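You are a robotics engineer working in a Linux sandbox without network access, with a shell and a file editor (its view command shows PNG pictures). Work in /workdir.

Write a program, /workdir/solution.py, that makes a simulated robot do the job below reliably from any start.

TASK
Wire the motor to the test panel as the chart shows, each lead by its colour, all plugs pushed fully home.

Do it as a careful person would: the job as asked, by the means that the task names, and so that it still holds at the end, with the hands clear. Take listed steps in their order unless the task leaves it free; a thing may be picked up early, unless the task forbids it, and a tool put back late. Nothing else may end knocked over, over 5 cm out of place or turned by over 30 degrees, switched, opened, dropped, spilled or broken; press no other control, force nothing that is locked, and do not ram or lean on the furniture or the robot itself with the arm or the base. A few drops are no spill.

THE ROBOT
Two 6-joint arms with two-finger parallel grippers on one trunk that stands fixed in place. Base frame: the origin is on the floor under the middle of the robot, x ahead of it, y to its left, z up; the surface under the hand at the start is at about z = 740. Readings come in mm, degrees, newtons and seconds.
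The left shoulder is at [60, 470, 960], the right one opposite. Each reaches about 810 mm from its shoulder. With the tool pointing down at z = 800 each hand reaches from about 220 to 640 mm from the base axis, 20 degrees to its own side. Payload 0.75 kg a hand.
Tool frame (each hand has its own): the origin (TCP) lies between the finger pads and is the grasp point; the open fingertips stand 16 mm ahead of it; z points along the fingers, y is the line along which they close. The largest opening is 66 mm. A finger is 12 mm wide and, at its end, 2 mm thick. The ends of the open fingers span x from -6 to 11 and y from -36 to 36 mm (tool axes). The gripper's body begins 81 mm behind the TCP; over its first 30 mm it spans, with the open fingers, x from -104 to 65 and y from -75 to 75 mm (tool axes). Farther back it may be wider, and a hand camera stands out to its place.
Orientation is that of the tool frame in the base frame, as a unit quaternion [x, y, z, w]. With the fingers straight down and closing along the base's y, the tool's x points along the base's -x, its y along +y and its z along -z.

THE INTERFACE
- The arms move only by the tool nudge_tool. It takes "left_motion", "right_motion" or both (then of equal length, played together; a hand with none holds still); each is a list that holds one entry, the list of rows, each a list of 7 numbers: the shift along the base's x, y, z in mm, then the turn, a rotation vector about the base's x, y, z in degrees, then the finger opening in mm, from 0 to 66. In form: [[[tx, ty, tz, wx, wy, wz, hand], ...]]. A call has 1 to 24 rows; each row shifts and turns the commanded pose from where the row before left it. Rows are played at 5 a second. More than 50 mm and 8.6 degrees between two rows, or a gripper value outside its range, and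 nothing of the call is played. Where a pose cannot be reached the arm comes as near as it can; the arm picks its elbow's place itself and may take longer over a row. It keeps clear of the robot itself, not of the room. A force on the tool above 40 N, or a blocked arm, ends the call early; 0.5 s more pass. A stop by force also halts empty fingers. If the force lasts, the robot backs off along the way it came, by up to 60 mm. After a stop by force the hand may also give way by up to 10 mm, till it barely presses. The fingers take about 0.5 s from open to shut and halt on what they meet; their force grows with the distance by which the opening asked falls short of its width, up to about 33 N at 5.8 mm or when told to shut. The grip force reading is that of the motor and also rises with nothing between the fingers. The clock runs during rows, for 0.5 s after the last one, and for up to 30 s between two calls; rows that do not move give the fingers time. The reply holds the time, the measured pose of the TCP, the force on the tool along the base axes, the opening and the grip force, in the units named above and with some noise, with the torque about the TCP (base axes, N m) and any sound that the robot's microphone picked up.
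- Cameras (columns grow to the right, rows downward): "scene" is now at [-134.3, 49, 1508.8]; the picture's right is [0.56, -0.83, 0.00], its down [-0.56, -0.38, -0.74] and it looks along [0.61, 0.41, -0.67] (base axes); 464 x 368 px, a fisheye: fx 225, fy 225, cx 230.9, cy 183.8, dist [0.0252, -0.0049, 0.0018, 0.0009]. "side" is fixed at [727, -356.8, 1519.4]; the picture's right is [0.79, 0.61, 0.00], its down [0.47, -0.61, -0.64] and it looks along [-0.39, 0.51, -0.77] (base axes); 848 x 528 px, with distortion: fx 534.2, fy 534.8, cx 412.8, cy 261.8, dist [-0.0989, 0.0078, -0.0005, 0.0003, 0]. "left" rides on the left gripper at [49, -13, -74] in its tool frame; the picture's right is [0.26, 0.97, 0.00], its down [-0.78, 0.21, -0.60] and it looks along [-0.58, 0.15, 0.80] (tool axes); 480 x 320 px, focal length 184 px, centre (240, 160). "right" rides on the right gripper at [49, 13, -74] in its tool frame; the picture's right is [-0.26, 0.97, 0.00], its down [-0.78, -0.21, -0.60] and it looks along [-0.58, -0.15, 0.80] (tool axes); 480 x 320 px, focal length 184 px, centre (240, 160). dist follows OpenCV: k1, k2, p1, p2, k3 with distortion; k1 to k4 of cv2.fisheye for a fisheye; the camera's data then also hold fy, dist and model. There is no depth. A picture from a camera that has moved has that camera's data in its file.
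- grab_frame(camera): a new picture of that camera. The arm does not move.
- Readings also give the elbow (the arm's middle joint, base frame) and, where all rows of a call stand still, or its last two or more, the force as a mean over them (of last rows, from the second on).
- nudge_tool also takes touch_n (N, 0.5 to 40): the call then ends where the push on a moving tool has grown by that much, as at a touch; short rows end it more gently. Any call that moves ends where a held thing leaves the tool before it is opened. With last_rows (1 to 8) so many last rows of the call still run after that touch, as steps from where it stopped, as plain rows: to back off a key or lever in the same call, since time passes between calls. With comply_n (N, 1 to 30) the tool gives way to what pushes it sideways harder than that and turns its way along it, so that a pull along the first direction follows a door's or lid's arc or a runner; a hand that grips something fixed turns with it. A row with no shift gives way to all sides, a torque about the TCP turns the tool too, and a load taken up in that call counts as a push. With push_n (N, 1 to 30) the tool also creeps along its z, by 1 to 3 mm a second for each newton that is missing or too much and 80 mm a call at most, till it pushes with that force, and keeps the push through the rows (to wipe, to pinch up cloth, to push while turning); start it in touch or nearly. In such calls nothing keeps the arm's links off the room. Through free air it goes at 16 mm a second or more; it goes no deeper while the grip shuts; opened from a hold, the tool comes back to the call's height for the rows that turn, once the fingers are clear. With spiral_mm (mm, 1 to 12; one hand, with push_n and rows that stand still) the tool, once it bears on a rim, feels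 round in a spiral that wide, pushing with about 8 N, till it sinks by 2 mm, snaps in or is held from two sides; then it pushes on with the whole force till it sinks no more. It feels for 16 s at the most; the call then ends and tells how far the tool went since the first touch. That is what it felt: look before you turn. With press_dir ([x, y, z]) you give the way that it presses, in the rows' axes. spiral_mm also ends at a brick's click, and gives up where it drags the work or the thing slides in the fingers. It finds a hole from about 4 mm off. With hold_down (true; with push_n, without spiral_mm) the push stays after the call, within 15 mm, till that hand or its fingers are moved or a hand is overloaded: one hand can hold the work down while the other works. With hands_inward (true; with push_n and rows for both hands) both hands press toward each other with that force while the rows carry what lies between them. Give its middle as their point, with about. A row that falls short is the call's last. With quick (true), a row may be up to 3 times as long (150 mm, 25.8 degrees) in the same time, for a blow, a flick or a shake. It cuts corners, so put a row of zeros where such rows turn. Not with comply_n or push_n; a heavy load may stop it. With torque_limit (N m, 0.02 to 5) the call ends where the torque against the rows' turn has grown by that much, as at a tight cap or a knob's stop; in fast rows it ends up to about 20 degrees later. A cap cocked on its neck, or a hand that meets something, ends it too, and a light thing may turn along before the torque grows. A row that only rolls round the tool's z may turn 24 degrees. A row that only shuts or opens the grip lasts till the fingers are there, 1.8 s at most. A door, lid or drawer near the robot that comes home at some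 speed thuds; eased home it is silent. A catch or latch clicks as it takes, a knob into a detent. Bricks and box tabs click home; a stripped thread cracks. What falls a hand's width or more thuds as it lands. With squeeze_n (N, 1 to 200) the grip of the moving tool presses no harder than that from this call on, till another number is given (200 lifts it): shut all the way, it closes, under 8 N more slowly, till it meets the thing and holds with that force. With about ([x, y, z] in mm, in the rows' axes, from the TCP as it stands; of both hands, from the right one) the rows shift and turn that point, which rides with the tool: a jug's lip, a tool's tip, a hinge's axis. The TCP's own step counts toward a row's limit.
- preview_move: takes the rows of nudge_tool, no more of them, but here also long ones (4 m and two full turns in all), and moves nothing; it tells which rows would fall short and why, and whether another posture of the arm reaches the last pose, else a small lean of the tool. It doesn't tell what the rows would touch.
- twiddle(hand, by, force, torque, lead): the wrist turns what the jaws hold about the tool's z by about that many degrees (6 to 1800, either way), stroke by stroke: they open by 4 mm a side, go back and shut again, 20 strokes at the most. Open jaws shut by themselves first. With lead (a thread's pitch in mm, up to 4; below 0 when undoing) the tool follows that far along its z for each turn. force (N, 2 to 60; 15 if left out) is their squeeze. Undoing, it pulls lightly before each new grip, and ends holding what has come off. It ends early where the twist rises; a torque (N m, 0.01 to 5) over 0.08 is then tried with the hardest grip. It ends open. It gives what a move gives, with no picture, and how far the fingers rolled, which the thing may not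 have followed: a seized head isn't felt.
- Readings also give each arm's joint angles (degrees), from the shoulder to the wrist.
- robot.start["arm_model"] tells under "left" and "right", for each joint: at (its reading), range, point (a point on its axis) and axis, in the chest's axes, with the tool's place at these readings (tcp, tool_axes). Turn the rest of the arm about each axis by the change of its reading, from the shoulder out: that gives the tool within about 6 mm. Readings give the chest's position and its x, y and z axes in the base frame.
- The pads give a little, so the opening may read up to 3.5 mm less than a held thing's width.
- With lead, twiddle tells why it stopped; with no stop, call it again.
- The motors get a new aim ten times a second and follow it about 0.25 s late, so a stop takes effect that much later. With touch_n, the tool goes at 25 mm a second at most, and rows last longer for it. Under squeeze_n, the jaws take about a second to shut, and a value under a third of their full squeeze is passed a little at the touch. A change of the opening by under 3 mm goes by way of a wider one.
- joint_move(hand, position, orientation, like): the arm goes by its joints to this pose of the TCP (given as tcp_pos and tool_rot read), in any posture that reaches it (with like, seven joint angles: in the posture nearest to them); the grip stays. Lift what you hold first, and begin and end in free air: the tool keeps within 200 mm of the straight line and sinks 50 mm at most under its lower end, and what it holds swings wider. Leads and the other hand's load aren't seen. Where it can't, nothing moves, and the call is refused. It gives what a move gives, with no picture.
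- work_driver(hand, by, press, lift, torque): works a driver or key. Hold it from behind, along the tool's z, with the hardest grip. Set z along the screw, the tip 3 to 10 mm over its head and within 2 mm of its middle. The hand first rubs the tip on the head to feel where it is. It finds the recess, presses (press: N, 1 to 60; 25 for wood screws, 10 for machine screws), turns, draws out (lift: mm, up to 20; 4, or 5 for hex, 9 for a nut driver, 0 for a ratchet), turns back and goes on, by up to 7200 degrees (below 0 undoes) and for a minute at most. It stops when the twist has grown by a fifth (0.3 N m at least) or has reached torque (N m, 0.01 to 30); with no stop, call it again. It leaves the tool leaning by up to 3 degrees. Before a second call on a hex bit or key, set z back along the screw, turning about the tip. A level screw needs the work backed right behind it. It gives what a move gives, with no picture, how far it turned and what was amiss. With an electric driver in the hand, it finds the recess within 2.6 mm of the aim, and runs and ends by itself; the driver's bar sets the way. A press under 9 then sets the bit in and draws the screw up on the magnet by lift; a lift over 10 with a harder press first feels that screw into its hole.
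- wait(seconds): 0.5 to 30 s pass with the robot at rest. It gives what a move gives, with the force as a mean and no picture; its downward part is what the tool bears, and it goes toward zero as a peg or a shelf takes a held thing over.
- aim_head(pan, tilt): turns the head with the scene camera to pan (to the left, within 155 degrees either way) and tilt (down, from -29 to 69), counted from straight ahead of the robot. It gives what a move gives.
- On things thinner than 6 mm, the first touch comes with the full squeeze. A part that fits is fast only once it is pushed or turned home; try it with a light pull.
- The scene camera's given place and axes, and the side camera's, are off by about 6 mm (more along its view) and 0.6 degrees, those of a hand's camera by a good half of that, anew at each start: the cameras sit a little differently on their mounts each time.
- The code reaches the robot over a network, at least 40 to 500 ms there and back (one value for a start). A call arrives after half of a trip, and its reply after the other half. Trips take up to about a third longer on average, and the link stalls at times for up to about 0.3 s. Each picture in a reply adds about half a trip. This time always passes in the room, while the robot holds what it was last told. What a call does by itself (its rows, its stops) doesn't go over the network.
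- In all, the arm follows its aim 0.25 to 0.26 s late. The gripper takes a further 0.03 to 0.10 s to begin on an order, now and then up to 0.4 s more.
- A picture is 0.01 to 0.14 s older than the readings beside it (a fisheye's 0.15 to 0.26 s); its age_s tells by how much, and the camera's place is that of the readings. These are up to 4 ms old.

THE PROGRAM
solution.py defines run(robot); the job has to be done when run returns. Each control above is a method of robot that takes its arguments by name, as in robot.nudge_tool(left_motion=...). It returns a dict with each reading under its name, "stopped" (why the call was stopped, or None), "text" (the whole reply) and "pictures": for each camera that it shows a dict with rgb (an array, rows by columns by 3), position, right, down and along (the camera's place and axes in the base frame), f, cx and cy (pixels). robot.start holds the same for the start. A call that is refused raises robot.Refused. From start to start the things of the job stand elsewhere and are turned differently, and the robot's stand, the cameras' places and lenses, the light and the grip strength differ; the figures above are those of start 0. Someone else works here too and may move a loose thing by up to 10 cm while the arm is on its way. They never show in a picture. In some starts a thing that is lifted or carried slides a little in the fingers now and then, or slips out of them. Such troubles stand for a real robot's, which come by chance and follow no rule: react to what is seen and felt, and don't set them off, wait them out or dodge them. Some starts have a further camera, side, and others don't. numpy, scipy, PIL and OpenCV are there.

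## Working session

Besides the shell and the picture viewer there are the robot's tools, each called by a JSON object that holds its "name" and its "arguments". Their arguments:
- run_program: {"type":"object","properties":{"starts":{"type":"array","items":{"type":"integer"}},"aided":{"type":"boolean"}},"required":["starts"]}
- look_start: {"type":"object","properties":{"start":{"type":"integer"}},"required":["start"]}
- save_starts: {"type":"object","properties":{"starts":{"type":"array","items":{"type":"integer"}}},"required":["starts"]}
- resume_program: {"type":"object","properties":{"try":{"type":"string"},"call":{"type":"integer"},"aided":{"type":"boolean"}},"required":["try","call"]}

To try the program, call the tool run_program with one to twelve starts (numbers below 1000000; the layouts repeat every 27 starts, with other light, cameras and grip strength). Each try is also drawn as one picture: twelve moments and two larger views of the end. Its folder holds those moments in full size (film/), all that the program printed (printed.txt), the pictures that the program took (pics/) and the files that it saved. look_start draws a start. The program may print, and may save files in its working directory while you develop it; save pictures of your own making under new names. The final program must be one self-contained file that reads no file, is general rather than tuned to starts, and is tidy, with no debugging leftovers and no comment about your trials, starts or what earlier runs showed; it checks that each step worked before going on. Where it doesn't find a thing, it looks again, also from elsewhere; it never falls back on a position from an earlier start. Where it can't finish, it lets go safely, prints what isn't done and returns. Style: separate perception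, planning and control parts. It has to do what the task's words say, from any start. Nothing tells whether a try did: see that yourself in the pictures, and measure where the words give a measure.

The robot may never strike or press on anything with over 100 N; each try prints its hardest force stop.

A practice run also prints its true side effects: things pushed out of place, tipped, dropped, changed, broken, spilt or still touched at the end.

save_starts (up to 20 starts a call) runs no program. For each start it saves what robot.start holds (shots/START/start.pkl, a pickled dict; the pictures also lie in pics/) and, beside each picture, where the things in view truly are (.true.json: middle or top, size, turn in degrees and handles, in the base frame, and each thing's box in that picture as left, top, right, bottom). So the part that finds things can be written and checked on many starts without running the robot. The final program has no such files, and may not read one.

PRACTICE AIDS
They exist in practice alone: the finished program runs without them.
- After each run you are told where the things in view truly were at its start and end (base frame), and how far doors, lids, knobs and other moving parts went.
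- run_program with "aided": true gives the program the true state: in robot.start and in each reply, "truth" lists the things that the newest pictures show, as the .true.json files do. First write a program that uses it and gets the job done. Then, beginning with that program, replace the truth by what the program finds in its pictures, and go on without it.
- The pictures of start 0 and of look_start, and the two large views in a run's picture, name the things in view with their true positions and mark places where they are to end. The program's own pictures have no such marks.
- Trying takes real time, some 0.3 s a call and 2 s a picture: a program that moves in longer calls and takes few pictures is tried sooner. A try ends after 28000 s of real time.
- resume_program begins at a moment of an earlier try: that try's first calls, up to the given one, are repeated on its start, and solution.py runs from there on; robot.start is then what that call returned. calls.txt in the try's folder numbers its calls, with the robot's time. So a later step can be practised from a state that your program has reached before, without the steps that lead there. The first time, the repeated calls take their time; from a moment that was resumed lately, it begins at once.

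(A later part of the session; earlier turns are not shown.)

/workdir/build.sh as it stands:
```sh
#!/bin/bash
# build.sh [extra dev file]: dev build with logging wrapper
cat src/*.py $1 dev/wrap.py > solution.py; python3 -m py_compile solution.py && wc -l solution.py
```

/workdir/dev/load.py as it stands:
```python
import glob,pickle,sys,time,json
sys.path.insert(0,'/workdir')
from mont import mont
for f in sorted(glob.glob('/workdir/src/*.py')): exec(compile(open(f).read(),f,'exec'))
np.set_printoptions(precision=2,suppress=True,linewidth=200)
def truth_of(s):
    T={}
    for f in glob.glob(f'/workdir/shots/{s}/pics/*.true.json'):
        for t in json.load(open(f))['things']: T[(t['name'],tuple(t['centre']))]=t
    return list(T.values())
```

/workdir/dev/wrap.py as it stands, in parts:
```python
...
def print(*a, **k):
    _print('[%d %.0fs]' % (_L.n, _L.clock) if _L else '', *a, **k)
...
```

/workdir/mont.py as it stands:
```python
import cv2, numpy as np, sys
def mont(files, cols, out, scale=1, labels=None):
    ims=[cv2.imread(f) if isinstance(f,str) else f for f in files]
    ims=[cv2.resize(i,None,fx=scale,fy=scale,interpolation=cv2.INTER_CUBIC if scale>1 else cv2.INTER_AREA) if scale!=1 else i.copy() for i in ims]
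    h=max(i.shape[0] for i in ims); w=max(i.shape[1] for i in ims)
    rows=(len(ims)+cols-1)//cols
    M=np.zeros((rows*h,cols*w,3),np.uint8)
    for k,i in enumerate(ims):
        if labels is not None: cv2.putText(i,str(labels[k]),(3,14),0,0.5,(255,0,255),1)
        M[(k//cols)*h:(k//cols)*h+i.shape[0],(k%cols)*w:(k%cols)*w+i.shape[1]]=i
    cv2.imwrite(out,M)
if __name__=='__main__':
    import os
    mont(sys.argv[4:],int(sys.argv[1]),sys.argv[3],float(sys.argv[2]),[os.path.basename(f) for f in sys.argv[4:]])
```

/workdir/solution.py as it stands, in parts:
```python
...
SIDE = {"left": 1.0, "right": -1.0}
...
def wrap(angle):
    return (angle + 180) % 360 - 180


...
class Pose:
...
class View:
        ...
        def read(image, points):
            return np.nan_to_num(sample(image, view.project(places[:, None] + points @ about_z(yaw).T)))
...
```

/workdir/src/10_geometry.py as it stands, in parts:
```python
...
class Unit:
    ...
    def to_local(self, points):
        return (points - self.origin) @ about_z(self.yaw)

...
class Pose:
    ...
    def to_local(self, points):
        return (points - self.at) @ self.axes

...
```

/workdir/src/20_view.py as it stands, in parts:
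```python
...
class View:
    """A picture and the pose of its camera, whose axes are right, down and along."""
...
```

{"name": "run_program", "arguments": {"starts": [1,2,3,4,5,6], "aided": true}}

```text
start 1: the program ran to its end; ended at 111 s after 77 calls; force stops 0; side effects: none; picture: runs/010_start1/film.png
truly, at the start (base frame, mm): red test lead middle [411.0, 344.0, 743.0]; red plug middle [370.0, 421.0, 746.0], turned -157.0 degrees; red plug middle [410.0, 439.0, 746.0], turned 25.0 degrees; yellow test lead middle [286.0, 271.0, 742.0]; yellow plug middle [233.0, 397.0, 746.0], turned -170.0 degrees; yellow plug middle [275.0, 408.0, 746.0], turned 16.0 degrees; blue test lead middle [292.0, 35.0, 744.0]; blue plug middle [331.0, 146.0, 748.0], turned -102.0 degrees; blue plug middle [367.0, 135.0, 746.0], turned -104.0 degrees; green test lead middle [324.0, -101.0, 743.0]; green plug middle [314.0, -184.0, 746.0], turned 13.0 degrees; green plug middle [357.0, -175.0, 746.0], turned -169.0 degrees; black test lead middle [308.0, 42.0, 742.0]; black plug middle [250.0, -76.0, 746.0], turned -23.0 degrees; black plug middle [291.0, -90.0, 746.0], turned 162.0 degrees; rewound motor middle [536.0, -127.0, 785.0], turned -89.0 degrees
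truly, at the end (base frame, mm): red test lead middle [411.0, 344.0, 743.0]; red plug middle [370.0, 421.0, 746.0], turned -157.0 degrees; red plug middle [410.0, 439.0, 746.0], turned 25.0 degrees; yellow test lead middle [286.0, 271.0, 742.0]; yellow plug middle [233.0, 397.0, 746.0], turned -170.0 degrees; yellow plug middle [275.0, 408.0, 746.0], turned 16.0 degrees; blue test lead middle [292.0, 35.0, 744.0]; blue plug middle [331.0, 146.0, 748.0], turned -102.0 degrees; blue plug middle [367.0, 135.0, 746.0], turned -104.0 degrees; green test lead middle [324.0, -101.0, 743.0]; green plug middle [314.0, -184.0, 746.0], turned 13.0 degrees; green plug middle [357.0, -175.0, 746.0], turned -169.0 degrees; black test lead middle [308.0, 42.0, 742.0]; black plug middle [250.0, -76.0, 746.0], turned -23.0 degrees; black plug middle [291.0, -90.0, 746.0], turned 162.0 degrees; green work sock middle [403.0, -451.0, 743.0], its own corners (two of the hem, then the upper outer ends) [[219.0, -398.0, 746.0], [400.0, -540.0, 742.0], [605.0, -447.0, 744.0], [569.0, -376.0, 747.0]], the middle of its top edge [376.0, -436.0, 743.0], 100% lying open
[4 6s] panel 0.91824585 [458. 244. 784.] 0.0
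[4 6s] motor 0.8796131 [ 490. -132.  784.] 1.0
[17 23s] left settle [0.9 0.1 0.1] [-0.7  0.  -0.3] [ 1.  1.  1.  1.  1. -1.] [0.86, 0.76, 0.13, 2.86, -0.19, -2.63]
[18 25s] left  again [-0.4 -0.6 -0.7] [ 0.2 -0.3 -0.3] [0.79, 0.56, -0.03, 2.3, -0.67, -1.63]
[19 27s] left  again [ 0.5 -0.5  0.5] [0.  0.2 0.1] [0.65, 0.67, 0.15, 2.46, -0.25, -2.01]
[20 28s] left  again [-0.8  1.  -0.1] [ 0.2 -0.1  0.1] [0.71, 0.77, -0.09, 1.94, -0.33, -1.32]
[22 30s] left   down [ -1.3  -0.7 -15.2]
[26 37s] left settle [-1.2 -3.6 -3.1] [-0.5 -0.2 -1.1] [ 1.  1.  1. -1. -1.  1.] [0.11, 0.67, -0.57, 1.59, -0.19, -1.42]
[27 39s] left  again [-0.6  0.  -0.8] [-0.1  0.1 -0. ] [0.08, 0.61, -0.66, 1.71, -0.14, -1.65]
[28 41s] left  again [-0.2 -0.6  0.7] [-0.1 -0.2  0.2] [-0.08, 0.62, -0.62, 1.66, -0.38, -1.93]
[29 42s] left  again [0.4 0.5 0.8] [ 0.1  0.1 -0.1] [0.04, 0.77, -0.59, 1.45, -0.3, -1.45]
[31 44s] left   down [ -0.8   0.1 -16.1]
[35 49s] left settle [-2.1 -3.8 -6.1] [-0.5 -0.4 -1. ] [ 1.  1.  1. -1. -1.  1.] [-0.04, 0.33, -0.58, 1.39, 0.06, -1.51]
[36 50s] left  again [-0.9  0.5 -0.5] [-0.   0.3 -0. ] [-0.01, 0.46, -0.77, 1.06, 0.24, -1.3]
[37 52s] left  again [-0.1 -0.6  0. ] [ 0.2 -0.2 -0.2] [-0.1, 0.38, -0.75, 1.38, 0.15, -1.38]
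[38 54s] left  again [-0.1  1.2 -0.1] [-0.3  0.   0.2] [-0.01, 0.53, -1.02, 1.47, 0.28, -1.84]
[40 56s] left   down [ -0.5   1.3 -16.5]
[57 82s] right settle [-3.1  1.7 -2.8] [ 0.5 -0.2  1.1] [ 1.  1.  1. -1. -1.  1.] [0.16, 1.26, -1.39, 0.76, 0.65, -0.7]
[58 83s] right  again [ 0.5 -1.1 -0.3] [-0.1 -0.1  0.1] [0.26, 1.39, -1.76, 1.09, 0.87, -0.89]
[59 85s] right  again [ 0.2  0.8 -0.6] [0.3 0.2 0.1] [0.35, 1.32, -1.66, 0.8, 1.21, -0.74]
[60 87s] right  again [-0.7  0.1  0.1] [-0.2  0.2 -0.2] [0.26, 1.23, -1.32, 0.2, 0.72, -0.22]
[62 89s] right   down [ -1.2  -0.3 -15.8]
[66 93s] right settle [-2.3 -0.2 -0.6] [0.  0.  1.1] [ 1.  1.  1. -1.  1.  1.] [0.46, 1.34, -0.92, 1.45, 1.32, -0.66]
[67 95s] right  again [ 0.2 -0.1  0.9] [ 0.3 -0.2 -0.2] [0.45, 1.43, -1.03, 2.12, 1.21, -1.56]
[68 97s] right  again [-0.6  1.2 -0.1] [-0.2 -0.   0.2] [0.3, 1.36, -0.9, 1.85, 1.13, -1.17]
[69 99s] right  again [ 0.1 -0.6  0. ] [ 0.2  0.4 -0.2] [0.45, 1.45, -0.84, 0.77, 1.43, -0.35]
[71 100s] right   down [ -0.6  -1.2 -15.9]
[77 111s] wall 150 cpu 2 began 03:42:15

start 2: the program ran to its end; ended at 130 s after 80 calls; force stops 0; side effects: none; picture: runs/010_start2/film.png
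truly, at the start (base frame, mm): red test lead middle [410.0, 206.0, 743.0]; red plug middle [375.0, 290.0, 746.0], turned -167.0 degrees; red plug middle [418.0, 301.0, 746.0], turned 16.0 degrees; yellow test lead middle [277.0, 280.0, 742.0]; yellow plug middle [209.0, 399.0, 746.0], turned -161.0 degrees; yellow plug middle [250.0, 415.0, 746.0], turned 21.0 degrees; blue test lead middle [345.0, -48.0, 742.0]; blue plug middle [246.0, 30.0, 746.0], turned -153.0 degrees; blue plug middle [286.0, 50.0, 746.0], turned 37.0 degrees; green test lead middle [301.0, -84.0, 745.0]; green plug middle [326.0, -162.0, 746.0], turned -123.0 degrees; green plug middle [362.0, -140.0, 746.0], turned -143.0 degrees; black test lead middle [313.0, -157.0, 742.0]; black plug middle [270.0, -282.0, 746.0], turned 170.0 degrees; black plug middle [314.0, -289.0, 746.0], turned -2.0 degrees; rewound motor middle [500.0, -179.0, 785.0], turned -100.0 degrees
truly, at the end (base frame, mm): red test lead middle [410.0, 206.0, 743.0]; red plug middle [375.0, 290.0, 746.0], turned -167.0 degrees; red plug middle [418.0, 301.0, 746.0], turned 16.0 degrees; yellow test lead middle [277.0, 280.0, 742.0]; yellow plug middle [209.0, 399.0, 746.0], turned -161.0 degrees; yellow plug middle [250.0, 415.0, 746.0], turned 21.0 degrees; blue test lead middle [345.0, -48.0, 742.0]; blue plug middle [246.0, 30.0, 746.0], turned -153.0 degrees; blue plug middle [286.0, 50.0, 746.0], turned 37.0 degrees; green test lead middle [301.0, -84.0, 745.0]; green plug middle [326.0, -162.0, 746.0], turned -123.0 degrees; green plug middle [362.0, -140.0, 746.0], turned -143.0 degrees; black test lead middle [313.0, -157.0, 742.0]; black plug middle [270.0, -282.0, 746.0], turned 170.0 degrees; black plug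 middle [314.0, -289.0, 746.0], turned -2.0 degrees; green work sock middle [403.0, -501.0, 743.0], its own corners (two of the hem, then the upper outer ends) [[219.0, -448.0, 746.0], [400.0, -590.0, 742.0], [605.0, -497.0, 744.0], [569.0, -426.0, 747.0]], the middle of its top edge [376.0, -486.0, 743.0], 100% lying open
[4 6s] panel 0.9624731 [462. 212. 784.] 0.0
[4 6s] motor 0.8943029 [ 460. -166.  784.] -9.0
[15 23s] left settle [-0.9 -1.1  1.5] [-0.6 -0.3 -0.9] [ 1.  1.  1. -1.  1.  1.] [0.71, 1.39, -0.6, 2.69, 0.52, -1.93]
[16 25s] left  again [-0.4 -1.8  2.3] [-0.2  0.2  0.1] [0.37, 1.92, -0.43, 1.09, 1.15, -0.74]
[17 26s] left  again [0.8 0.7 0.1] [ 0.2 -0.2 -0.1] [0.52, 1.82, -0.39, 1.42, 0.99, -0.76]
[18 28s] left  again [-0.1  0.3 -0.9] [-0.2 -0.1 -0. ] [0.69, 1.66, -0.51, 2.46, 0.82, -1.81]
[20 30s] left   down [ -1.    0.4 -17.1]
[24 35s] left settle [-1.5 -2.8  0. ] [-0.5 -0.3 -0.9] [ 1.  1.  1. -1.  1.  1.] [0.16, 1.02, -0.5, 1.94, 0.47, -1.68]
[25 37s] left  again [0.6 1.5 1.3] [-0.2  0.1 -0.1] [0.54, 1.37, -0.65, 2.24, 0.94, -1.69]
[26 39s] left  again [-0.8  0.6  0. ] [-0.1 -0.  -0. ] [0.56, 1.49, -0.93, 2.77, 0.89, -2.24]
[27 41s] left  again [ 0.1 -1.2  0.1] [ 0.3 -0.1  0.2] [0.24, 1.33, -0.6, 1.52, 0.54, -1.09]
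[29 43s] left   down [ -0.8  -0.4 -15.9]
[33 48s] left settle [-1.9 -2.8 -4.3] [-0.7 -0.2 -1.4] [ 1.  1.  1. -1. -1.  1.] [0.24, 0.84, -1.04, 1.59, 0.72, -1.39]
[34 50s] left  again [-2.1 -1.5  1.1] [0.  0.  0.1] [-0.09, 0.92, -0.88, 1.1, 0.3, -1.14]
[35 52s] left  again [ 1.8  1.  -0.2] [0.2 0.  0.1] [0.13, 0.82, -0.69, 0.93, 0.3, -0.7]
[36 54s] left  again [-0.2  0.2  0.8] [-0.3  0.1 -0. ] [0.18, 1.04, -0.91, 0.98, 0.54, -0.88]
[38 56s] left   down [ -0.8  -0.1 -15.7]
[57 88s] right settle [-2.8  2.7 -5.1] [ 0.5 -0.   1.1] [ 1.  1.  1. -1. -1.  1.] [0.16, 0.82, -0.96, 0.71, 0.63, -0.71]
[58 90s] right  again [-1.7 -1.2 -0.6] [0.  0.2 0.2] [0.15, 1.18, -1.7, 0.79, 0.98, -0.94]
[59 92s] right  again [ 1.9 -0.9 -1.1] [-0.3 -0.1 -0.2] [0.29, 0.87, -1.33, 0.74, 0.72, -0.73]
[60 94s] right  again [0.4 2.  1.3] [-0.  -0.1  0.1] [0.21, 0.69, -0.73, 0.44, 0.54, -0.17]
[62 96s] right   down [ -0.    1.6 -13.8]
[66 101s] right settle [ 0.1  1.  -2.7] [ 0.2 -0.5  1.2] [ 1.  1.  1. -1. -1.  1.] [0.21, 1.08, -1.14, 0.66, 0.42, -0.26]
[67 102s] right  again [-0.5  2.2 -1.7] [0.1 0.1 0.1] [0.05, 0.71, -0.73, 0.52, 0.41, -0.28]
[68 104s] right  again [-1.7 -0.5  1.3] [-0.   0.2  0.1] [-0.02, 1.13, -1.12, 0.27, 0.45, -0.03]
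[69 106s] right  again [ 0.4 -0.  -0.9] [-0.3 -0.3 -0.2] [-0.08, 0.77, -0.85, 0.53, 0.1, -0.3]
[71 108s] right   down [ -0.3  -0.6 -16.6]
[80 130s] wall 171 cpu 3 began 03:42:16

start 3: the program ran to its end; ended at 102 s after 59 calls; force stops 0; side effects: none; picture: runs/010_start3/film.png
truly, at the start (base frame, mm): red test lead middle [494.0, 240.0, 743.0]; red plug middle [459.0, 327.0, 746.0], turned -173.0 degrees; red plug middle [503.0, 333.0, 746.0], turned 13.0 degrees; yellow test lead middle [311.0, 111.0, 728.0]; yellow plug middle [356.0, 238.0, 746.0], turned -33.0 degrees; yellow plug middle [393.0, 214.0, 746.0], turned -33.0 degrees; blue test lead middle [428.0, -38.0, 743.0]; blue plug middle [457.0, 85.0, 746.0], turned -28.0 degrees; blue plug middle [494.0, 59.0, 746.0], turned -17.0 degrees; green test lead middle [468.0, -266.0, 743.0]; green plug middle [471.0, -349.0, 746.0], turned 19.0 degrees; green plug middle [513.0, -336.0, 746.0], turned -163.0 degrees; black test lead middle [395.0, -92.0, 743.0]; black plug middle [385.0, -224.0, 746.0], turned -165.0 degrees; black plug middle [431.0, -218.0, 746.0], turned 176.0 degrees; rewound motor middle [651.0, -297.0, 785.0], turned -109.0 degrees
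truly, at the end (base frame, mm): red test lead middle [494.0, 240.0, 743.0]; red plug middle [459.0, 327.0, 746.0], turned -173.0 degrees; red plug middle [503.0, 333.0, 746.0], turned 13.0 degrees; yellow test lead middle [311.0, 111.0, 728.0]; yellow plug middle [356.0, 238.0, 746.0], turned -33.0 degrees; yellow plug middle [393.0, 214.0, 746.0], turned -33.0 degrees; blue test lead middle [428.0, -38.0, 743.0]; blue plug middle [457.0, 85.0, 746.0], turned -28.0 degrees; blue plug middle [494.0, 59.0, 746.0], turned -17.0 degrees; green test lead middle [468.0, -266.0, 743.0]; green plug middle [471.0, -349.0, 746.0], turned 19.0 degrees; green plug middle [513.0, -336.0, 746.0], turned -163.0 degrees; black test lead middle [395.0, -92.0, 743.0]; black plug middle [385.0, -224.0, 746.0], turned -165.0 degrees; black plug middle [431.0, -218.0, 746.0], turned 176.0 degrees; green work sock middle [553.0, -601.0, 743.0], its own corners (two of the hem, then the upper outer ends) [[369.0, -548.0, 746.0], [550.0, -690.0, 742.0], [755.0, -597.0, 744.0], [719.0, -526.0, 747.0]], the middle of its top edge [526.0, -587.0, 743.0], 100% lying open
[4 7s] panel 0.87949514 [610.  88. 784.] -0.5
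[4 7s] motor 0.82432675 [ 606. -294.  784.] -20.0
[11 18s] left settle [ 0.5 -2.8 -1.8] [-0.3 -0.3 -1.3] [ 1.  1.  1. -1. -1.  1.] [0.33, 1.01, -0.65, 0.45, 0.52, 0.11]
[12 20s] left  again [-0.4  0.2 -0.5] [-0.1  0.   0.2] [0.33, 1.01, -0.71, 0.41, 0.49, -0.11]
[13 22s] left  again [-1.2  0.7  0.2] [-0.2 -0.2 -0.2] [0.36, 1.39, -1.52, 1.11, 0.98, -0.87]
[14 24s] left  again [ 1.8 -1.4 -1.4] [ 0.3 -0.   0. ] [0.27, 0.75, -0.62, 0.96, 0.58, -0.44]
[16 26s] left   down [  0.8  -1.5 -16.1]
[20 30s] left settle [ 0.6 -1.9 -6.2] [-0.3 -0.5 -1.4] [ 1.  1.  1. -1. -1.  1.] [0.34, 1.09, -1.72, 0.45, 1.35, -0.37]
[21 32s] left  again [ 0.6  0.7 -0.1] [0.2 0.1 0.4] [0.35, 0.63, -0.82, 0.27, 0.61, -0.06]
[22 34s] left  again [-1.4  0.1  0.7] [-0.1 -0.2 -0.1] [0.26, 1.2, -1.91, 0.66, 1.05, -0.73]
[23 36s] left  again [ 0.4 -1.3 -0.1] [ 0.   0.4 -0. ] [0.26, 0.74, -0.83, -0.01, 0.6, 0.14]
[25 38s] left   down [ -0.4  -1.4 -16. ]
[36 58s] right settle [-1.3  1.2 -5.9] [ 0.1 -0.8  0.7] [ 1.  1.  1. -1. -1.  1.] [0.12, 0.95, -1.63, 1.28, 0.58, -1.41]
[37 60s] right  again [0.6 1.1 1.5] [-0.1 -0.1 -0. ] [0.03, 0.74, -0.98, 1.19, 0.19, -1.1]
[38 62s] right  again [ 0.1  0.7 -1.5] [0.3 0.2 0.3] [0.12, 0.71, -1.06, 0.85, 0.65, -0.91]
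[39 64s] right  again [ 0.9 -1.2  0.1] [-0.2 -0.3 -0.2] [0.17, 0.62, -1.03, 1.29, 0.5, -1.21]
[41 66s] right   down [ -1.1  -1.2 -15.7]
[45 72s] right settle [-0.7  0.8 -3.5] [ 0.2 -0.4  0.4] [ 1.  1.  1. -1.  1.  1.] [0.34, 0.63, -0.57, 5.47, 0.6, -5.33]
[46 74s] right  again [-0.2  0.8  0.9] [-0.   0.2  0.1] [0.28, 0.75, -0.43, 3.51, 0.72, -3.34]
[47 76s] right  again [ 0.9 -0.6  1.5] [-0.2 -0.2 -0.1] [0.31, 0.83, -0.3, 3.01, 0.54, -2.72]
[48 78s] right  again [0.1 0.9 0.2] [ 0.2  0.1 -0.1] [0.25, 0.82, -0.15, 2.1, 0.61, -2.04]
[50 80s] right   down [ -1.1   0.8 -16.3]
[59 102s] wall 125 cpu 1 began 03:42:16

start 4: the program ran to its end; ended at 131 s after 78 calls; force stops 0; side effects: none; picture: runs/010_start4/film.png
truly, at the start (base frame, mm): red test lead middle [412.0, 193.0, 743.0]; red plug middle [409.0, 286.0, 746.0], turned 167.0 degrees; red plug middle [452.0, 277.0, 746.0], turned -9.0 degrees; yellow test lead middle [300.0, 77.0, 742.0]; yellow plug middle [339.0, 209.0, 746.0], turned -26.0 degrees; yellow plug middle [379.0, 189.0, 746.0], turned -26.0 degrees; blue test lead middle [409.0, -70.0, 744.0]; blue plug middle [431.0, 51.0, 746.0], turned 159.0 degrees; blue plug middle [472.0, 35.0, 746.0], turned 164.0 degrees; green test lead middle [484.0, -168.0, 743.0]; green plug middle [447.0, -242.0, 746.0], turned -10.0 degrees; green plug middle [490.0, -250.0, 746.0], turned 169.0 degrees; black test lead middle [406.0, -127.0, 742.0]; black plug middle [327.0, -233.0, 746.0], turned 151.0 degrees; black plug middle [366.0, -253.0, 746.0], turned 140.0 degrees; rewound motor middle [598.0, -248.0, 785.0], turned -84.0 degrees
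truly, at the end (base frame, mm): red test lead middle [412.0, 193.0, 743.0]; red plug middle [409.0, 286.0, 746.0], turned 167.0 degrees; yellow test lead middle [300.0, 77.0, 742.0]; yellow plug middle [379.0, 189.0, 746.0], turned -26.0 degrees; blue test lead middle [409.0, -70.0, 744.0]; blue plug middle [431.0, 51.0, 746.0], turned 159.0 degrees; blue plug middle [472.0, 35.0, 746.0], turned 164.0 degrees; green test lead middle [484.0, -168.0, 743.0]; green plug middle [447.0, -242.0, 746.0], turned -10.0 degrees; green plug middle [490.0, -250.0, 746.0], turned 169.0 degrees; black test lead middle [406.0, -127.0, 742.0]; black plug middle [327.0, -233.0, 746.0], turned 151.0 degrees; black plug middle [366.0, -253.0, 746.0], turned 140.0 degrees; green work sock middle [503.0, -601.0, 743.0], its own corners (two of the hem, then the upper outer ends) [[319.0, -548.0, 746.0], [500.0, -690.0, 742.0], [705.0, -597.0, 744.0], [669.0, -526.0, 747.0]], the middle of its top edge [476.0, -587.0, 743.0], 100% lying open; green work sock middle [502.0, -746.0, 743.0], its own corners (two of the hem, then the upper outer ends) [[320.0, -687.0, 746.0], [496.0, -835.0, 742.0], [704.0, -749.0, 744.0], [670.0, -677.0, 747.0]], the middle of its top edge [476.0, -731.0, 743.0], 100% lying open; rewound motor middle [598.0, -248.0, 785.0], turned -84.0 degrees
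[4 7s] panel 0.7888849 [548. 102. 784.] 0.0
[4 7s] motor 0.8203569 [ 546. -246.  784.] 5.5
[13 20s] left settle [-1.8 -3.6 -2. ] [-0.4 -0.1 -1.4] [ 1.  1.  1. -1. -1.  1.] [0.15, 1.12, -0.9, 1.08, 0.33, -0.6]
[14 22s] left  again [-0.5  0.5 -0.3] [-0.1  0.2  0.1] [0.21, 1.2, -0.96, 0.71, 0.42, -0.37]
[15 24s] left  again [ 0.5 -0.9  0.6] [ 0.1 -0.2  0.1] [0.09, 1.09, -0.72, 0.7, 0.16, -0.37]
[16 26s] left  again [-0.2  0.  -0.1] [-0.2 -0.2  0.1] [0.06, 1.1, -0.89, 1.15, 0.18, -1.04]
[18 28s] left   down [ -0.6   0.6 -15.8]
[22 33s] left settle [-1.4 -2.1 -3.7] [-0.6  0.2 -1.4] [ 1.  1.  1. -1. -1.  1.] [0.53, 0.87, -0.7, 1.32, 0.83, -0.86]
[23 35s] left  again [-1.2 -0.4 -1.2] [-0.1  0.1  0.1] [0.41, 0.81, -0.81, 1.41, 0.79, -1.27]
[24 37s] left  again [-0.5  0.6  1.6] [ 0.3 -0.1  0.1] [0.34, 1.06, -0.92, 1.04, 0.49, -0.74]
[25 39s] left  again [-0.2 -1.6  0.3] [-0.4  0.1 -0.4] [0.39, 1.12, -0.91, 0.98, 1.08, -0.69]
[27 41s] left   down [ -0.6  -1.4 -15.8]
[31 46s] left settle [-2.8 -0.8 -8.1] [-0.3 -0.1 -1.1] [ 1.  1.  1. -1. -1.  1.] [0.3, 1.22, -2.28, 0.63, 1.48, -0.7]
[32 48s] left  again [-0.  -0.2 -0.7] [-0.1  0.1  0.1] [0.3, 1.09, -2.11, 0.48, 1.43, -0.66]
[33 50s] left  again [-0.8 -0.9 -0.2] [-0.1  0.2 -0.1] [0.25, 1.06, -2.0, 0.03, 1.42, -0.35]
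[34 52s] left  again [0.5 1.3 0.8] [ 0.1 -0.1 -0. ] [0.35, 1.36, -2.47, 0.24, 1.58, -0.44]
[36 54s] left   down [ -0.1   1.9 -16.5]
[54 86s] right settle [-1.9  1.9 -5.5] [ 0.5 -0.4  1.2] [ 1.  1.  1. -1. -1.  1.] [0.19, 1.05, -1.6, 1.03, 0.92, -1.11]
[55 88s] right  again [-0.7  0.9 -0.1] [-0.2 -0.  -0. ] [0.03, 0.91, -1.38, 1.0, 0.63, -1.0]
[56 90s] right  again [ 0.1 -0.6 -0.1] [ 0.  -0.  -0.2] [0.05, 0.91, -1.41, 1.07, 0.55, -1.16]
[57 92s] right  again [ 0.8 -0.4  0. ] [-0.1  0.2  0. ] [0.18, 0.87, -1.22, 0.7, 0.56, -0.63]
[59 94s] right   down [ -0.3  -0.5 -14.4]
[63 100s] right settle [-2.5 -0.4 -2.5] [0.2 0.1 0.7] [ 1.  1.  1. -1.  1.  1.] [0.49, 1.0, -0.78, 4.43, 0.48, -4.04]
[64 102s] right  again [ 0.5  1.4 -0.2] [0.2 0.2 0.1] [0.49, 0.86, -0.48, 4.41, 0.83, -4.07]
[65 104s] right  again [-2.1 -1.4  0.4] [-0.3 -0.  -0.2] [0.35, 1.21, -1.01, 3.31, 0.49, -3.04]
[66 106s] right  again [ 1.7  0.5 -0.1] [ 0.5 -0.   0. ] [0.56, 0.99, -0.74, 5.61, 0.7, -5.49]
[68 108s] right   down [  0.8   0.5 -16.2]
[78 130s] wall 162 cpu 2 began 03:42:12

start 5: the program ran to its end; ended at 122 s after 81 calls; force stops 0; side effects: none; picture: runs/010_start5/film.png
truly, at the start (base frame, mm): red test lead middle [407.0, 271.0, 743.0]; red plug middle [378.0, 359.0, 746.0], turned 7.0 degrees; red plug middle [422.0, 363.0, 746.0], turned 6.0 degrees; yellow test lead middle [326.0, 195.0, 742.0]; yellow plug middle [226.0, 289.0, 746.0], turned -143.0 degrees; yellow plug middle [261.0, 316.0, 746.0], turned 38.0 degrees; blue test lead middle [270.0, -132.0, 742.0]; blue plug middle [269.0, -10.0, 746.0], turned 170.0 degrees; blue plug middle [313.0, -18.0, 746.0], turned 167.0 degrees; green test lead middle [344.0, -250.0, 743.0]; green plug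 middle [349.0, -333.0, 746.0], turned 20.0 degrees; green plug middle [391.0, -318.0, 746.0], turned -161.0 degrees; black test lead middle [218.0, -20.0, 742.0]; black plug middle [210.0, -152.0, 746.0], turned -175.0 degrees; black plug middle [253.0, -147.0, 746.0], turned -151.0 degrees; rewound motor middle [519.0, -201.0, 785.0], turned -91.0 degrees
truly, at the end (base frame, mm): red test lead middle [407.0, 271.0, 743.0]; red plug middle [378.0, 359.0, 746.0], turned 7.0 degrees; red plug middle [422.0, 363.0, 746.0], turned 6.0 degrees; yellow test lead middle [326.0, 195.0, 742.0]; yellow plug middle [226.0, 289.0, 746.0], turned -143.0 degrees; yellow plug middle [261.0, 316.0, 746.0], turned 38.0 degrees; blue test lead middle [270.0, -132.0, 742.0]; blue plug middle [269.0, -10.0, 746.0], turned 170.0 degrees; blue plug middle [313.0, -18.0, 746.0], turned 167.0 degrees; green test lead middle [344.0, -250.0, 743.0]; green plug middle [349.0, -333.0, 746.0], turned 20.0 degrees; green plug middle [391.0, -318.0, 746.0], turned -161.0 degrees; black test lead middle [218.0, -20.0, 742.0]; black plug middle [210.0, -152.0, 746.0], turned -175.0 degrees; black plug middle [253.0, -147.0, 746.0], turned -151.0 degrees; green work sock middle [403.0, -551.0, 743.0], its own corners (two of the hem, then the upper outer ends) [[219.0, -498.0, 746.0], [400.0, -640.0, 742.0], [605.0, -547.0, 744.0], [569.0, -476.0, 747.0]], the middle of its top edge [377.0, -536.0, 743.0], 100% lying open
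[4 6s] panel 0.9330003 [468. 144. 784.] 0.5
[4 6s] motor 0.8728497 [ 484. -206.  784.] -1.5
[15 20s] left settle [ 0.4 -1.8  3.2] [-0.2 -0.6 -0.8] [ 1.  1.  1. -1.  1.  1.] [0.28, 1.45, -0.41, 0.91, 0.5, -0.35]
[16 22s] left  again [ 0.4 -0.4 -0.4] [-0.1  0.1 -0.1] [0.36, 1.39, -0.29, 0.83, 0.73, -0.23]
[17 24s] left  again [ 0.2 -0.2  0.9] [ 0.1 -0.1 -0.1] [0.34, 1.5, -0.29, 0.84, 0.71, -0.09]
[18 25s] left  again [-0.2  0.3 -1.2] [-0.1  0.2 -0.2] [0.46, 1.41, -0.39, 1.27, 0.94, -0.39]
[20 27s] left   down [ -1.    0.6 -15.8]
[24 32s] left settle [-1.  -1.7  0. ] [-0.3  0.2 -1. ] [ 1.  1.  1. -1.  1.  1.] [0.53, 1.04, -0.17, 3.4, 0.88, -2.74]
[25 34s] left  again [0.5 1.3 0.2] [ 0.  -0.   0.1] [0.67, 1.11, -0.25, 3.35, 0.87, -2.64]
[26 35s] left  again [-0.2 -0.9  0.7] [-0.2  0.1 -0.2] [0.68, 1.19, -0.19, 4.01, 1.09, -3.31]
[27 37s] left  again [ 0.1  0.2 -0.6] [ 0.2  0.2 -0.1] [0.75, 1.14, -0.09, 3.77, 1.37, -2.88]
[29 39s] left   down [ -0.8  -0.1 -16.1]
[33 45s] left settle [-0.6 -1.8 -5.1] [-0.1 -0.8 -1.1] [ 1.  1.  1. -1. -1.  1.] [0.07, 1.33, -2.12, 0.43, 0.93, -0.59]
[34 46s] left  again [-0.1 -0.9 -0.5] [-0.   0.2 -0.2] [0.07, 1.16, -1.78, 0.21, 0.96, -0.25]
[35 48s] left  again [ 0.1 -0.6  0. ] [-0.1 -0.1  0. ] [0.04, 0.99, -1.48, 0.23, 0.89, -0.25]
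[36 50s] left  again [0.1 0.6 0.8] [ 0.1 -0.1  0.2] [0.04, 0.95, -1.29, 0.31, 0.58, -0.27]
[38 52s] left   down [  0.3   0.6 -15.1]
[58 83s] right settle [-0.2 -1.2 -2.4] [0.2 0.4 0.7] [ 1.  1.  1. -1.  1.  1.] [0.74, 1.0, -0.59, 1.34, 1.55, -0.91]
[59 85s] right  again [-0.2 -0.9  0.1] [-0.  -0.1 -0.1] [0.73, 1.11, -0.83, 1.95, 1.39, -1.53]
[60 86s] right  again [-0.4  1.3 -0.6] [0.2 0.1 0. ] [0.67, 0.96, -0.72, 2.27, 1.51, -2.04]
[61 88s] right  again [-0.8  0.2  0. ] [-0.3 -0.   0.1] [0.53, 0.99, -0.71, 1.59, 1.32, -1.25]
[63 90s] right   down [ -2.   -0.1 -16.1]
[67 94s] right settle [-0.4  0.  -0.4] [0.6 0.1 0.7] [ 1.  1.  1. -1.  1.  1.] [0.68, 1.13, -0.54, 2.12, 1.17, -1.82]
[68 96s] right  again [-0.9 -1.  -1.2] [-0.4 -0.1  0.1] [0.59, 1.08, -0.81, 2.53, 0.84, -2.03]
[69 98s] right  again [ 0.1  0.8 -0.2] [ 0.2  0.1 -0.1] [0.55, 1.0, -0.68, 2.37, 0.92, -2.07]
[70 100s] right  again [-0. -0.  1.] [-0.  -0.1  0.1] [0.57, 1.15, -0.75, 2.46, 0.95, -2.01]
[72 102s] right   down [ -0.8  -0.3 -15.6]
[81 122s] wall 153 cpu 2 began 03:42:58

start 6: the program ran to its end; ended at 110 s after 76 calls; force stops 0; side effects: none; picture: runs/010_start6/film.png
truly, at the start (base frame, mm): red test lead middle [426.0, 290.0, 743.0]; red plug middle [422.0, 383.0, 746.0], turned 167.0 degrees; red plug middle [466.0, 375.0, 746.0], turned -2.0 degrees; yellow test lead middle [386.0, 332.0, 742.0]; yellow plug middle [364.0, 451.0, 746.0], turned -154.0 degrees; yellow plug middle [403.0, 470.0, 746.0], turned 27.0 degrees; blue test lead middle [319.0, 0.0, 742.0]; blue plug middle [345.0, 119.0, 746.0], turned 157.0 degrees; blue plug middle [386.0, 103.0, 746.0], turned 154.0 degrees; green test lead middle [472.0, -76.0, 743.0]; green plug middle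 [429.0, -147.0, 746.0], turned -16.0 degrees; green plug middle [471.0, -159.0, 746.0], turned 163.0 degrees; black test lead middle [422.0, 66.0, 742.0]; black plug middle [372.0, -56.0, 746.0], turned 167.0 degrees; black plug middle [415.0, -66.0, 746.0], turned -12.0 degrees; rewound motor middle [620.0, -115.0, 785.0], turned -76.0 degrees
truly, at the end (base frame, mm): red test lead middle [426.0, 290.0, 743.0]; red plug middle [422.0, 383.0, 746.0], turned 167.0 degrees; red plug middle [466.0, 375.0, 746.0], turned -2.0 degrees; yellow test lead middle [386.0, 332.0, 742.0]; yellow plug middle [364.0, 451.0, 746.0], turned -154.0 degrees; yellow plug middle [403.0, 470.0, 746.0], turned 27.0 degrees; blue test lead middle [319.0, 0.0, 742.0]; blue plug middle [345.0, 119.0, 746.0], turned 157.0 degrees; blue plug middle [386.0, 103.0, 746.0], turned 154.0 degrees; green test lead middle [472.0, -76.0, 743.0]; green plug middle [429.0, -147.0, 746.0], turned -16.0 degrees; green plug middle [471.0, -159.0, 746.0], turned 163.0 degrees; black test lead middle [422.0, 66.0, 742.0]; black plug middle [372.0, -56.0, 746.0], turned 167.0 degrees; black plug middle [415.0, -66.0, 746.0], turned -12.0 degrees; green work sock middle [503.0, -451.0, 743.0], its own corners (two of the hem, then the upper outer ends) [[319.0, -398.0, 746.0], [500.0, -540.0, 742.0], [705.0, -447.0, 744.0], [669.0, -376.0, 747.0]], the middle of its top edge [476.0, -437.0, 743.0], 100% lying open
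[4 6s] panel 0.8194559 [546. 258. 784.] 0.0
[4 6s] motor 0.81323415 [ 566. -112.  784.] 13.5
[15 21s] left settle [-3.8 -0.2 -0.7] [-0.4 -0.3 -0.6] [ 1.  1.  1. -1.  1.  1.] [0.58, 1.29, -1.19, 3.76, -0.39, -3.45]
[16 23s] left  again [ 0.7 -1.2 -0.3] [ 0.1  0.1 -0.1] [0.41, 1.16, -0.95, 3.09, -0.23, -2.78]
[17 25s] left  again [ 2.4  0.7 -0.7] [-0.1  0.1  0.1] [0.6, 0.8, -0.39, 3.24, 0.09, -2.92]
[18 27s] left  again [-2.  -1.6 -2.1] [-0.2  0.1 -0.1] [0.38, 0.68, -0.76, 3.88, -0.25, -3.82]
[20 28s] left   down [ -2.5  -2.  -15.6]
[24 33s] left settle [-2.1 -1.  -0.5] [ 0.1 -0.3 -0.3] [ 1.  1.  1. -1.  1.  1.] [0.05, 1.09, -0.67, 0.89, 0.17, -0.88]
[25 35s] left  again [ 0.7  2.3 -2.3] [ 0.1 -0.2 -0.1] [0.36, 0.79, -0.93, 2.74, 0.16, -2.51]
[26 37s] left  again [-0.9 -1.5  1.6] [-0.3  0.3  0.1] [0.2, 1.1, -0.81, 1.28, 0.39, -1.35]
[27 38s] left  again [-0.1 -0.8 -2.4] [ 0.3 -0.2 -0.2] [0.05, 0.67, -0.85, 2.46, 0.09, -2.39]
[29 40s] left   down [ -1.3  -0.3 -16.9]
[33 44s] left settle [-3.3 -2.4 -6. ] [ 0.2 -0.7 -0.9] [ 1.  1.  1. -1. -1.  1.] [-0.2, 0.8, -1.38, 0.93, 0.07, -1.03]
[34 46s] left  again [-0.6 -0.6  0.3] [-0.   0.3 -0. ] [-0.23, 0.81, -1.18, 0.47, -0.07, -0.59]
[35 48s] left  again [ 3.2  1.3 -1.7] [ 0.1 -0.1  0. ] [0.09, 0.4, -0.78, 0.66, 0.14, -0.48]
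[36 50s] left  again [-1.5  0.7  2.1] [-0.2  0.1 -0.1] [0.08, 1.05, -1.53, 0.55, 0.38, -0.56]
[38 51s] left   down [ -1.5   0.7 -13.6]
[56 80s] right settle [-4.2  0.3 -5.1] [0.6 0.  0.9] [ 1.  1.  1. -1. -1.  1.] [0.23, 2.06, -3.35, 0.67, 1.69, -1.17]
[57 82s] right  again [ 0.9 -0.8 -1. ] [-0.2  0.3  0.3] [0.44, 2.01, -3.27, -0.11, 1.8, -0.13]
[58 84s] right  again [-0.2  2.   3.7] [ 0.2 -0.2 -0.2] [0.27, 1.9, -2.48, -0.16, 1.32, -0.12]
[59 86s] right  again [ 0.9 -1.9 -2.9] [-0.2 -0.1  0.2] [0.45, 1.99, -3.26, 0.34, 1.95, -0.41]
[61 87s] right   down [ -0.4  -2.8 -18.4]
[65 92s] right settle [-0.3  1.  -0.9] [ 0.1 -1.   1.5] [ 1.  1.  1. -1. -1.  1.] [0.13, 2.49, -3.72, 0.77, 1.7, -0.93]
[66 94s] right  again [-1.4  0.5 -5.2] [-0.2  0.3  0. ] [0.02, 1.96, -3.55, 0.64, 1.67, -1.01]
[67 96s] right  again [-0.3 -2.6  3.4] [0.1 0.  0.1] [0.18, 3.39, -5.74, 0.72, 2.39, -1.53]
[68 98s] right  again [-0.7  0.5  0.7] [-0.1 -0.1 -0.1] [0.07, 3.28, -5.43, 0.78, 2.05, -1.54]
[70 99s] right   down [ -1.3   0.6 -16.8]
[76 110s] wall 139 cpu 2 began 03:42:55
```

```bash
cd /workdir; tail -qn1 runs/01*/printed.txt; df -h . | tail -1
```

```text
[77 111s] wall 150 cpu 2 began 03:42:15
[80 130s] wall 171 cpu 3 began 03:42:16
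[59 102s] wall 125 cpu 1 began 03:42:16
[78 130s] wall 162 cpu 2 began 03:42:12
[81 122s] wall 153 cpu 2 began 03:42:58
[76 110s] wall 139 cpu 2 began 03:42:55
/dev/vda        252G  1.8G   80G   3% /
```

```bash
cd /workdir
cat >> dev/load.py <<'E'
def load(run):
    f=open(f'/workdir/runs/{run}/log.pkl','rb'); L=[]
    while True:
        try: e=pickle.load(f)
        except Exception: return L
        if isinstance(e,list): return e
        L.append(e)
def hand_pics(run):
    last={}; out=[]
    for i,(n,k,r) in enumerate(load(run)):
        last.update({a:b for a,b in r.items() if a!='pictures'})
        if n=='grab_frame' and k['camera'] in SIDE:
            h=k['camera']
            out.append(dict(run=run,i=i,h=h,pic=r['pictures'][h],pose=Pose(np.array(last[h+'_tcp_pos']),Rotation.from_quat(last[h+'_tool_rot']).as_matrix()),w=last[h+'_width'],q=np.delete(np.array(last[h+'_joint angles']),2),truth=r.get('truth'),F=np.array(last[h+'_force'])))
    return out
def bgr(p): return np.ascontiguousarray(np.asarray(p['rgb'] if isinstance(p,dict) else p)[...,::-1]).astype('u1')
E
python3 - <<'E'
exec(open('/workdir/dev/load.py').read())
P=hand_pics('010_start4')
mont([bgr(p['pic']) for p in P],5,'tmp/a.png',0.75,[f"{p['i']} {p['h']}" for p in P]); print(len(P))
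E
```

```text
27
```

View /workdir/tmp/a.png

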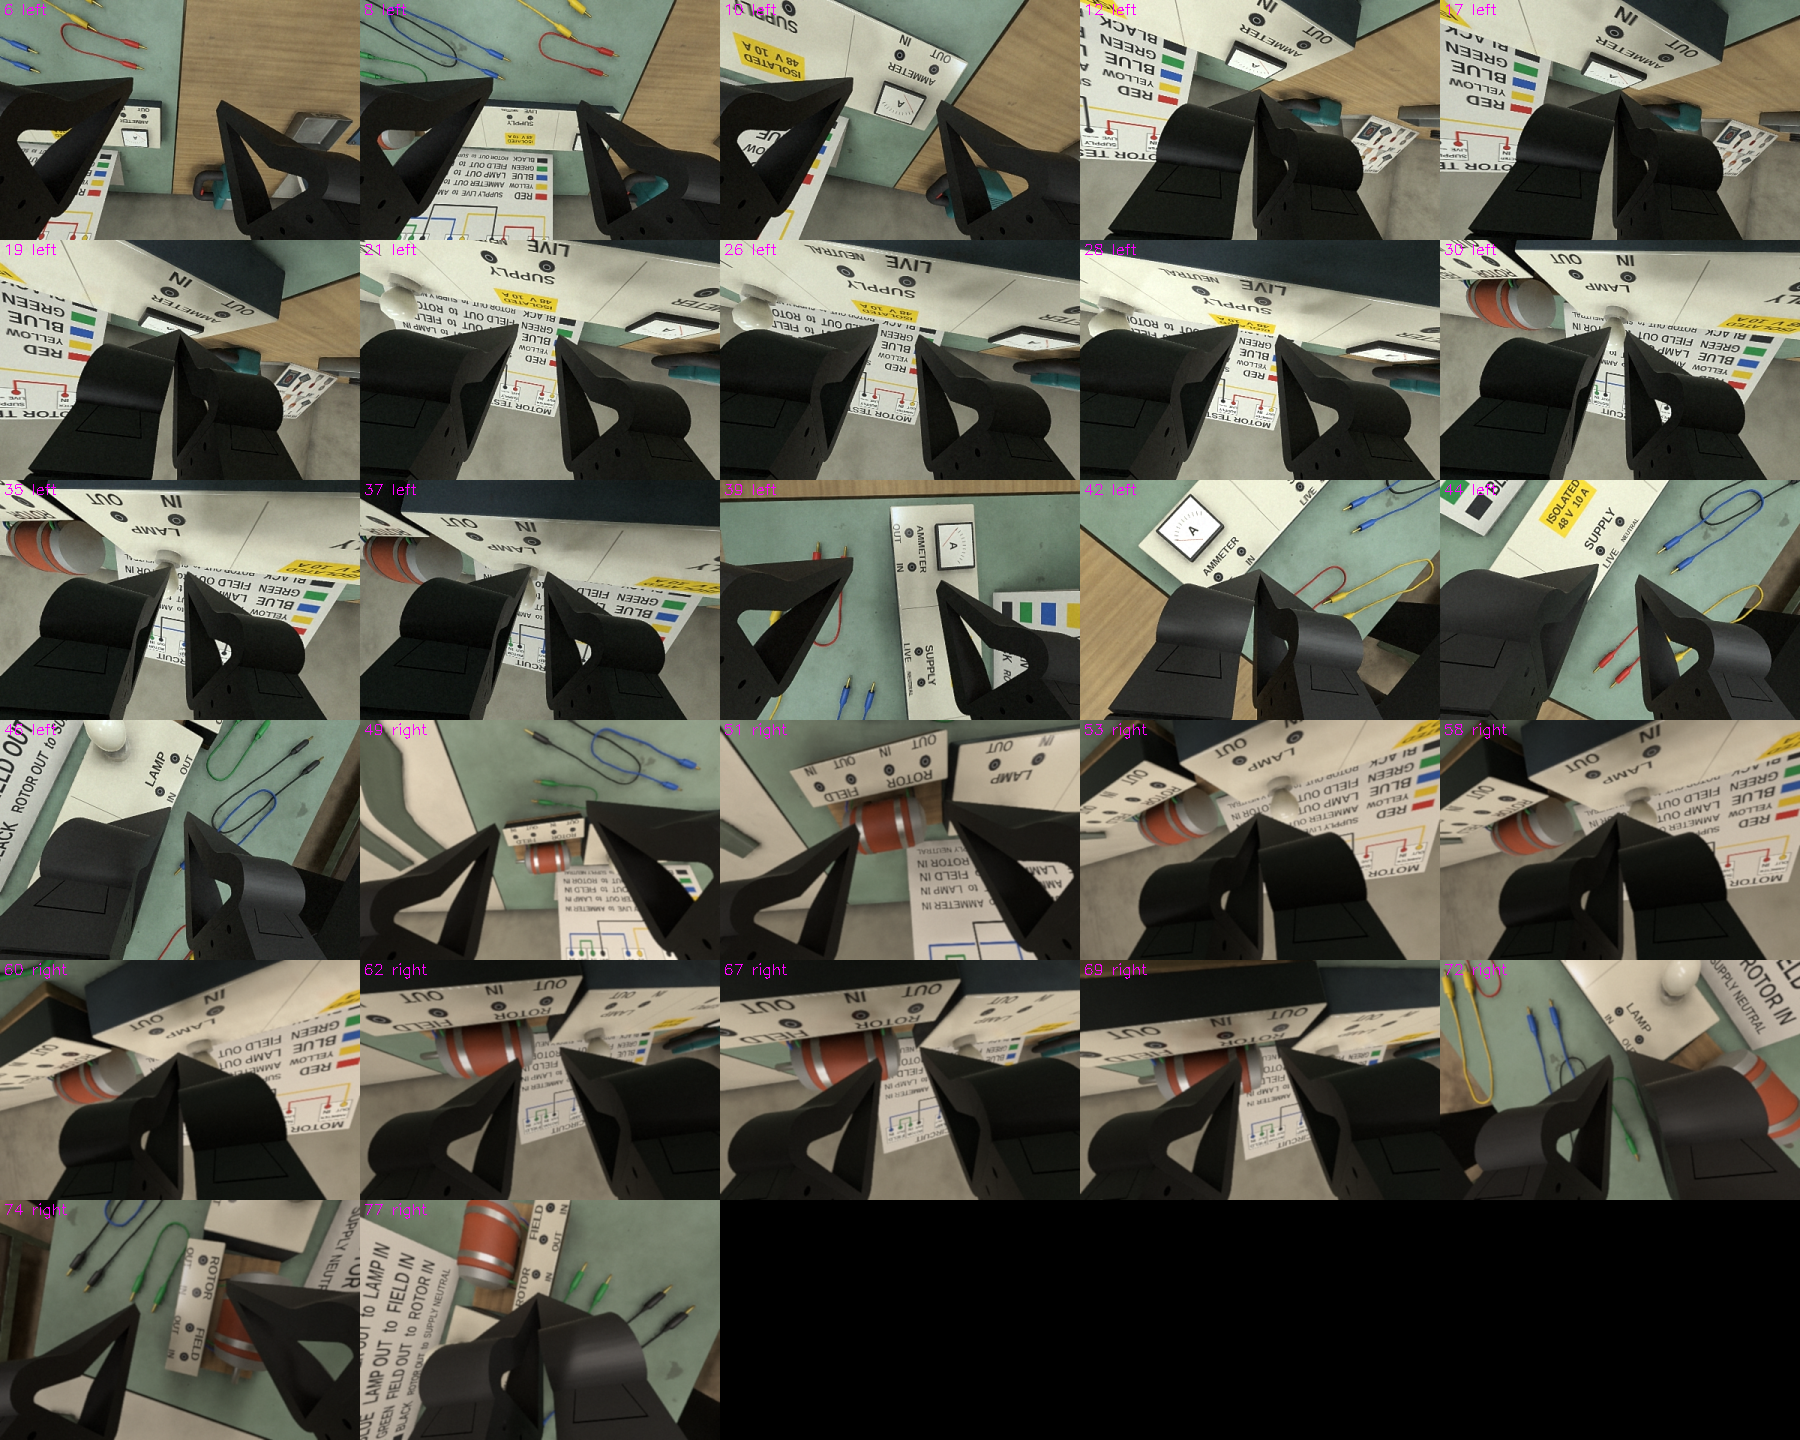

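```bash
cd /workdir; python3 - <<'E'
exec(open('/workdir/dev/load.py').read())
P={p['i']:p for p in hand_pics('010_start4')}
ims=[]
for i in (39,44,37,42):
    im=bgr(P[i]['pic']); im=(255*(im/255.)**0.5).astype('u1'); im=cv2.resize(im,None,fx=2,fy=2,interpolation=cv2.INTER_CUBIC)
    for x in range(0,480,20):
        for y in range(0,320,20): cv2.circle(im,(2*x,2*y),1,(0,255,255) if x%100 or y%100 else (0,0,255),-1)
    ims.append(im[160:]); print(P[i]['w'], P[i]['pic']['f'],P[i]['pic']['cx'],P[i]['pic']['cy'])
mont(ims,2,'tmp/a.png')
p=P[39]; v=View(p['pic']); print(p['pose'].to_local(v.camera.at), p['pose'].axes.T@v.camera.axes)
print({k:x for k,x in p['pic'].items() if k!='rgb'})
print([ (pickle.load(open(f'shots/{s}/start.pkl','rb'))['pictures']['left']['f']) for s in range(10)])
E
```

```text
65.8 184.0 240.0 160.0
29.9 184.0 240.0 160.0
12.0 184.0 240.0 160.0
0.0 184.0 240.0 160.0
[ 48.49 -12.44 -74.05] [[ 0.25 -0.78 -0.58]
 [ 0.97  0.2   0.15]
 [ 0.   -0.6   0.8 ]]
{'position': array([514.9, 220.5, 987.9]), 'right': array([ 0.99, -0.08,  0.12]), 'down': array([-0.09, -0.99,  0.05]), 'along': array([ 0.11, -0.06, -0.99]), 'f': 184.0, 'cx': 240.0, 'cy': 160.0, 'age_s': 0.105}
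[184.0, 184.0, 184.0, 184.0, 184.0, 184.0, 184.0, 184.0, 184.0, 184.0]
```

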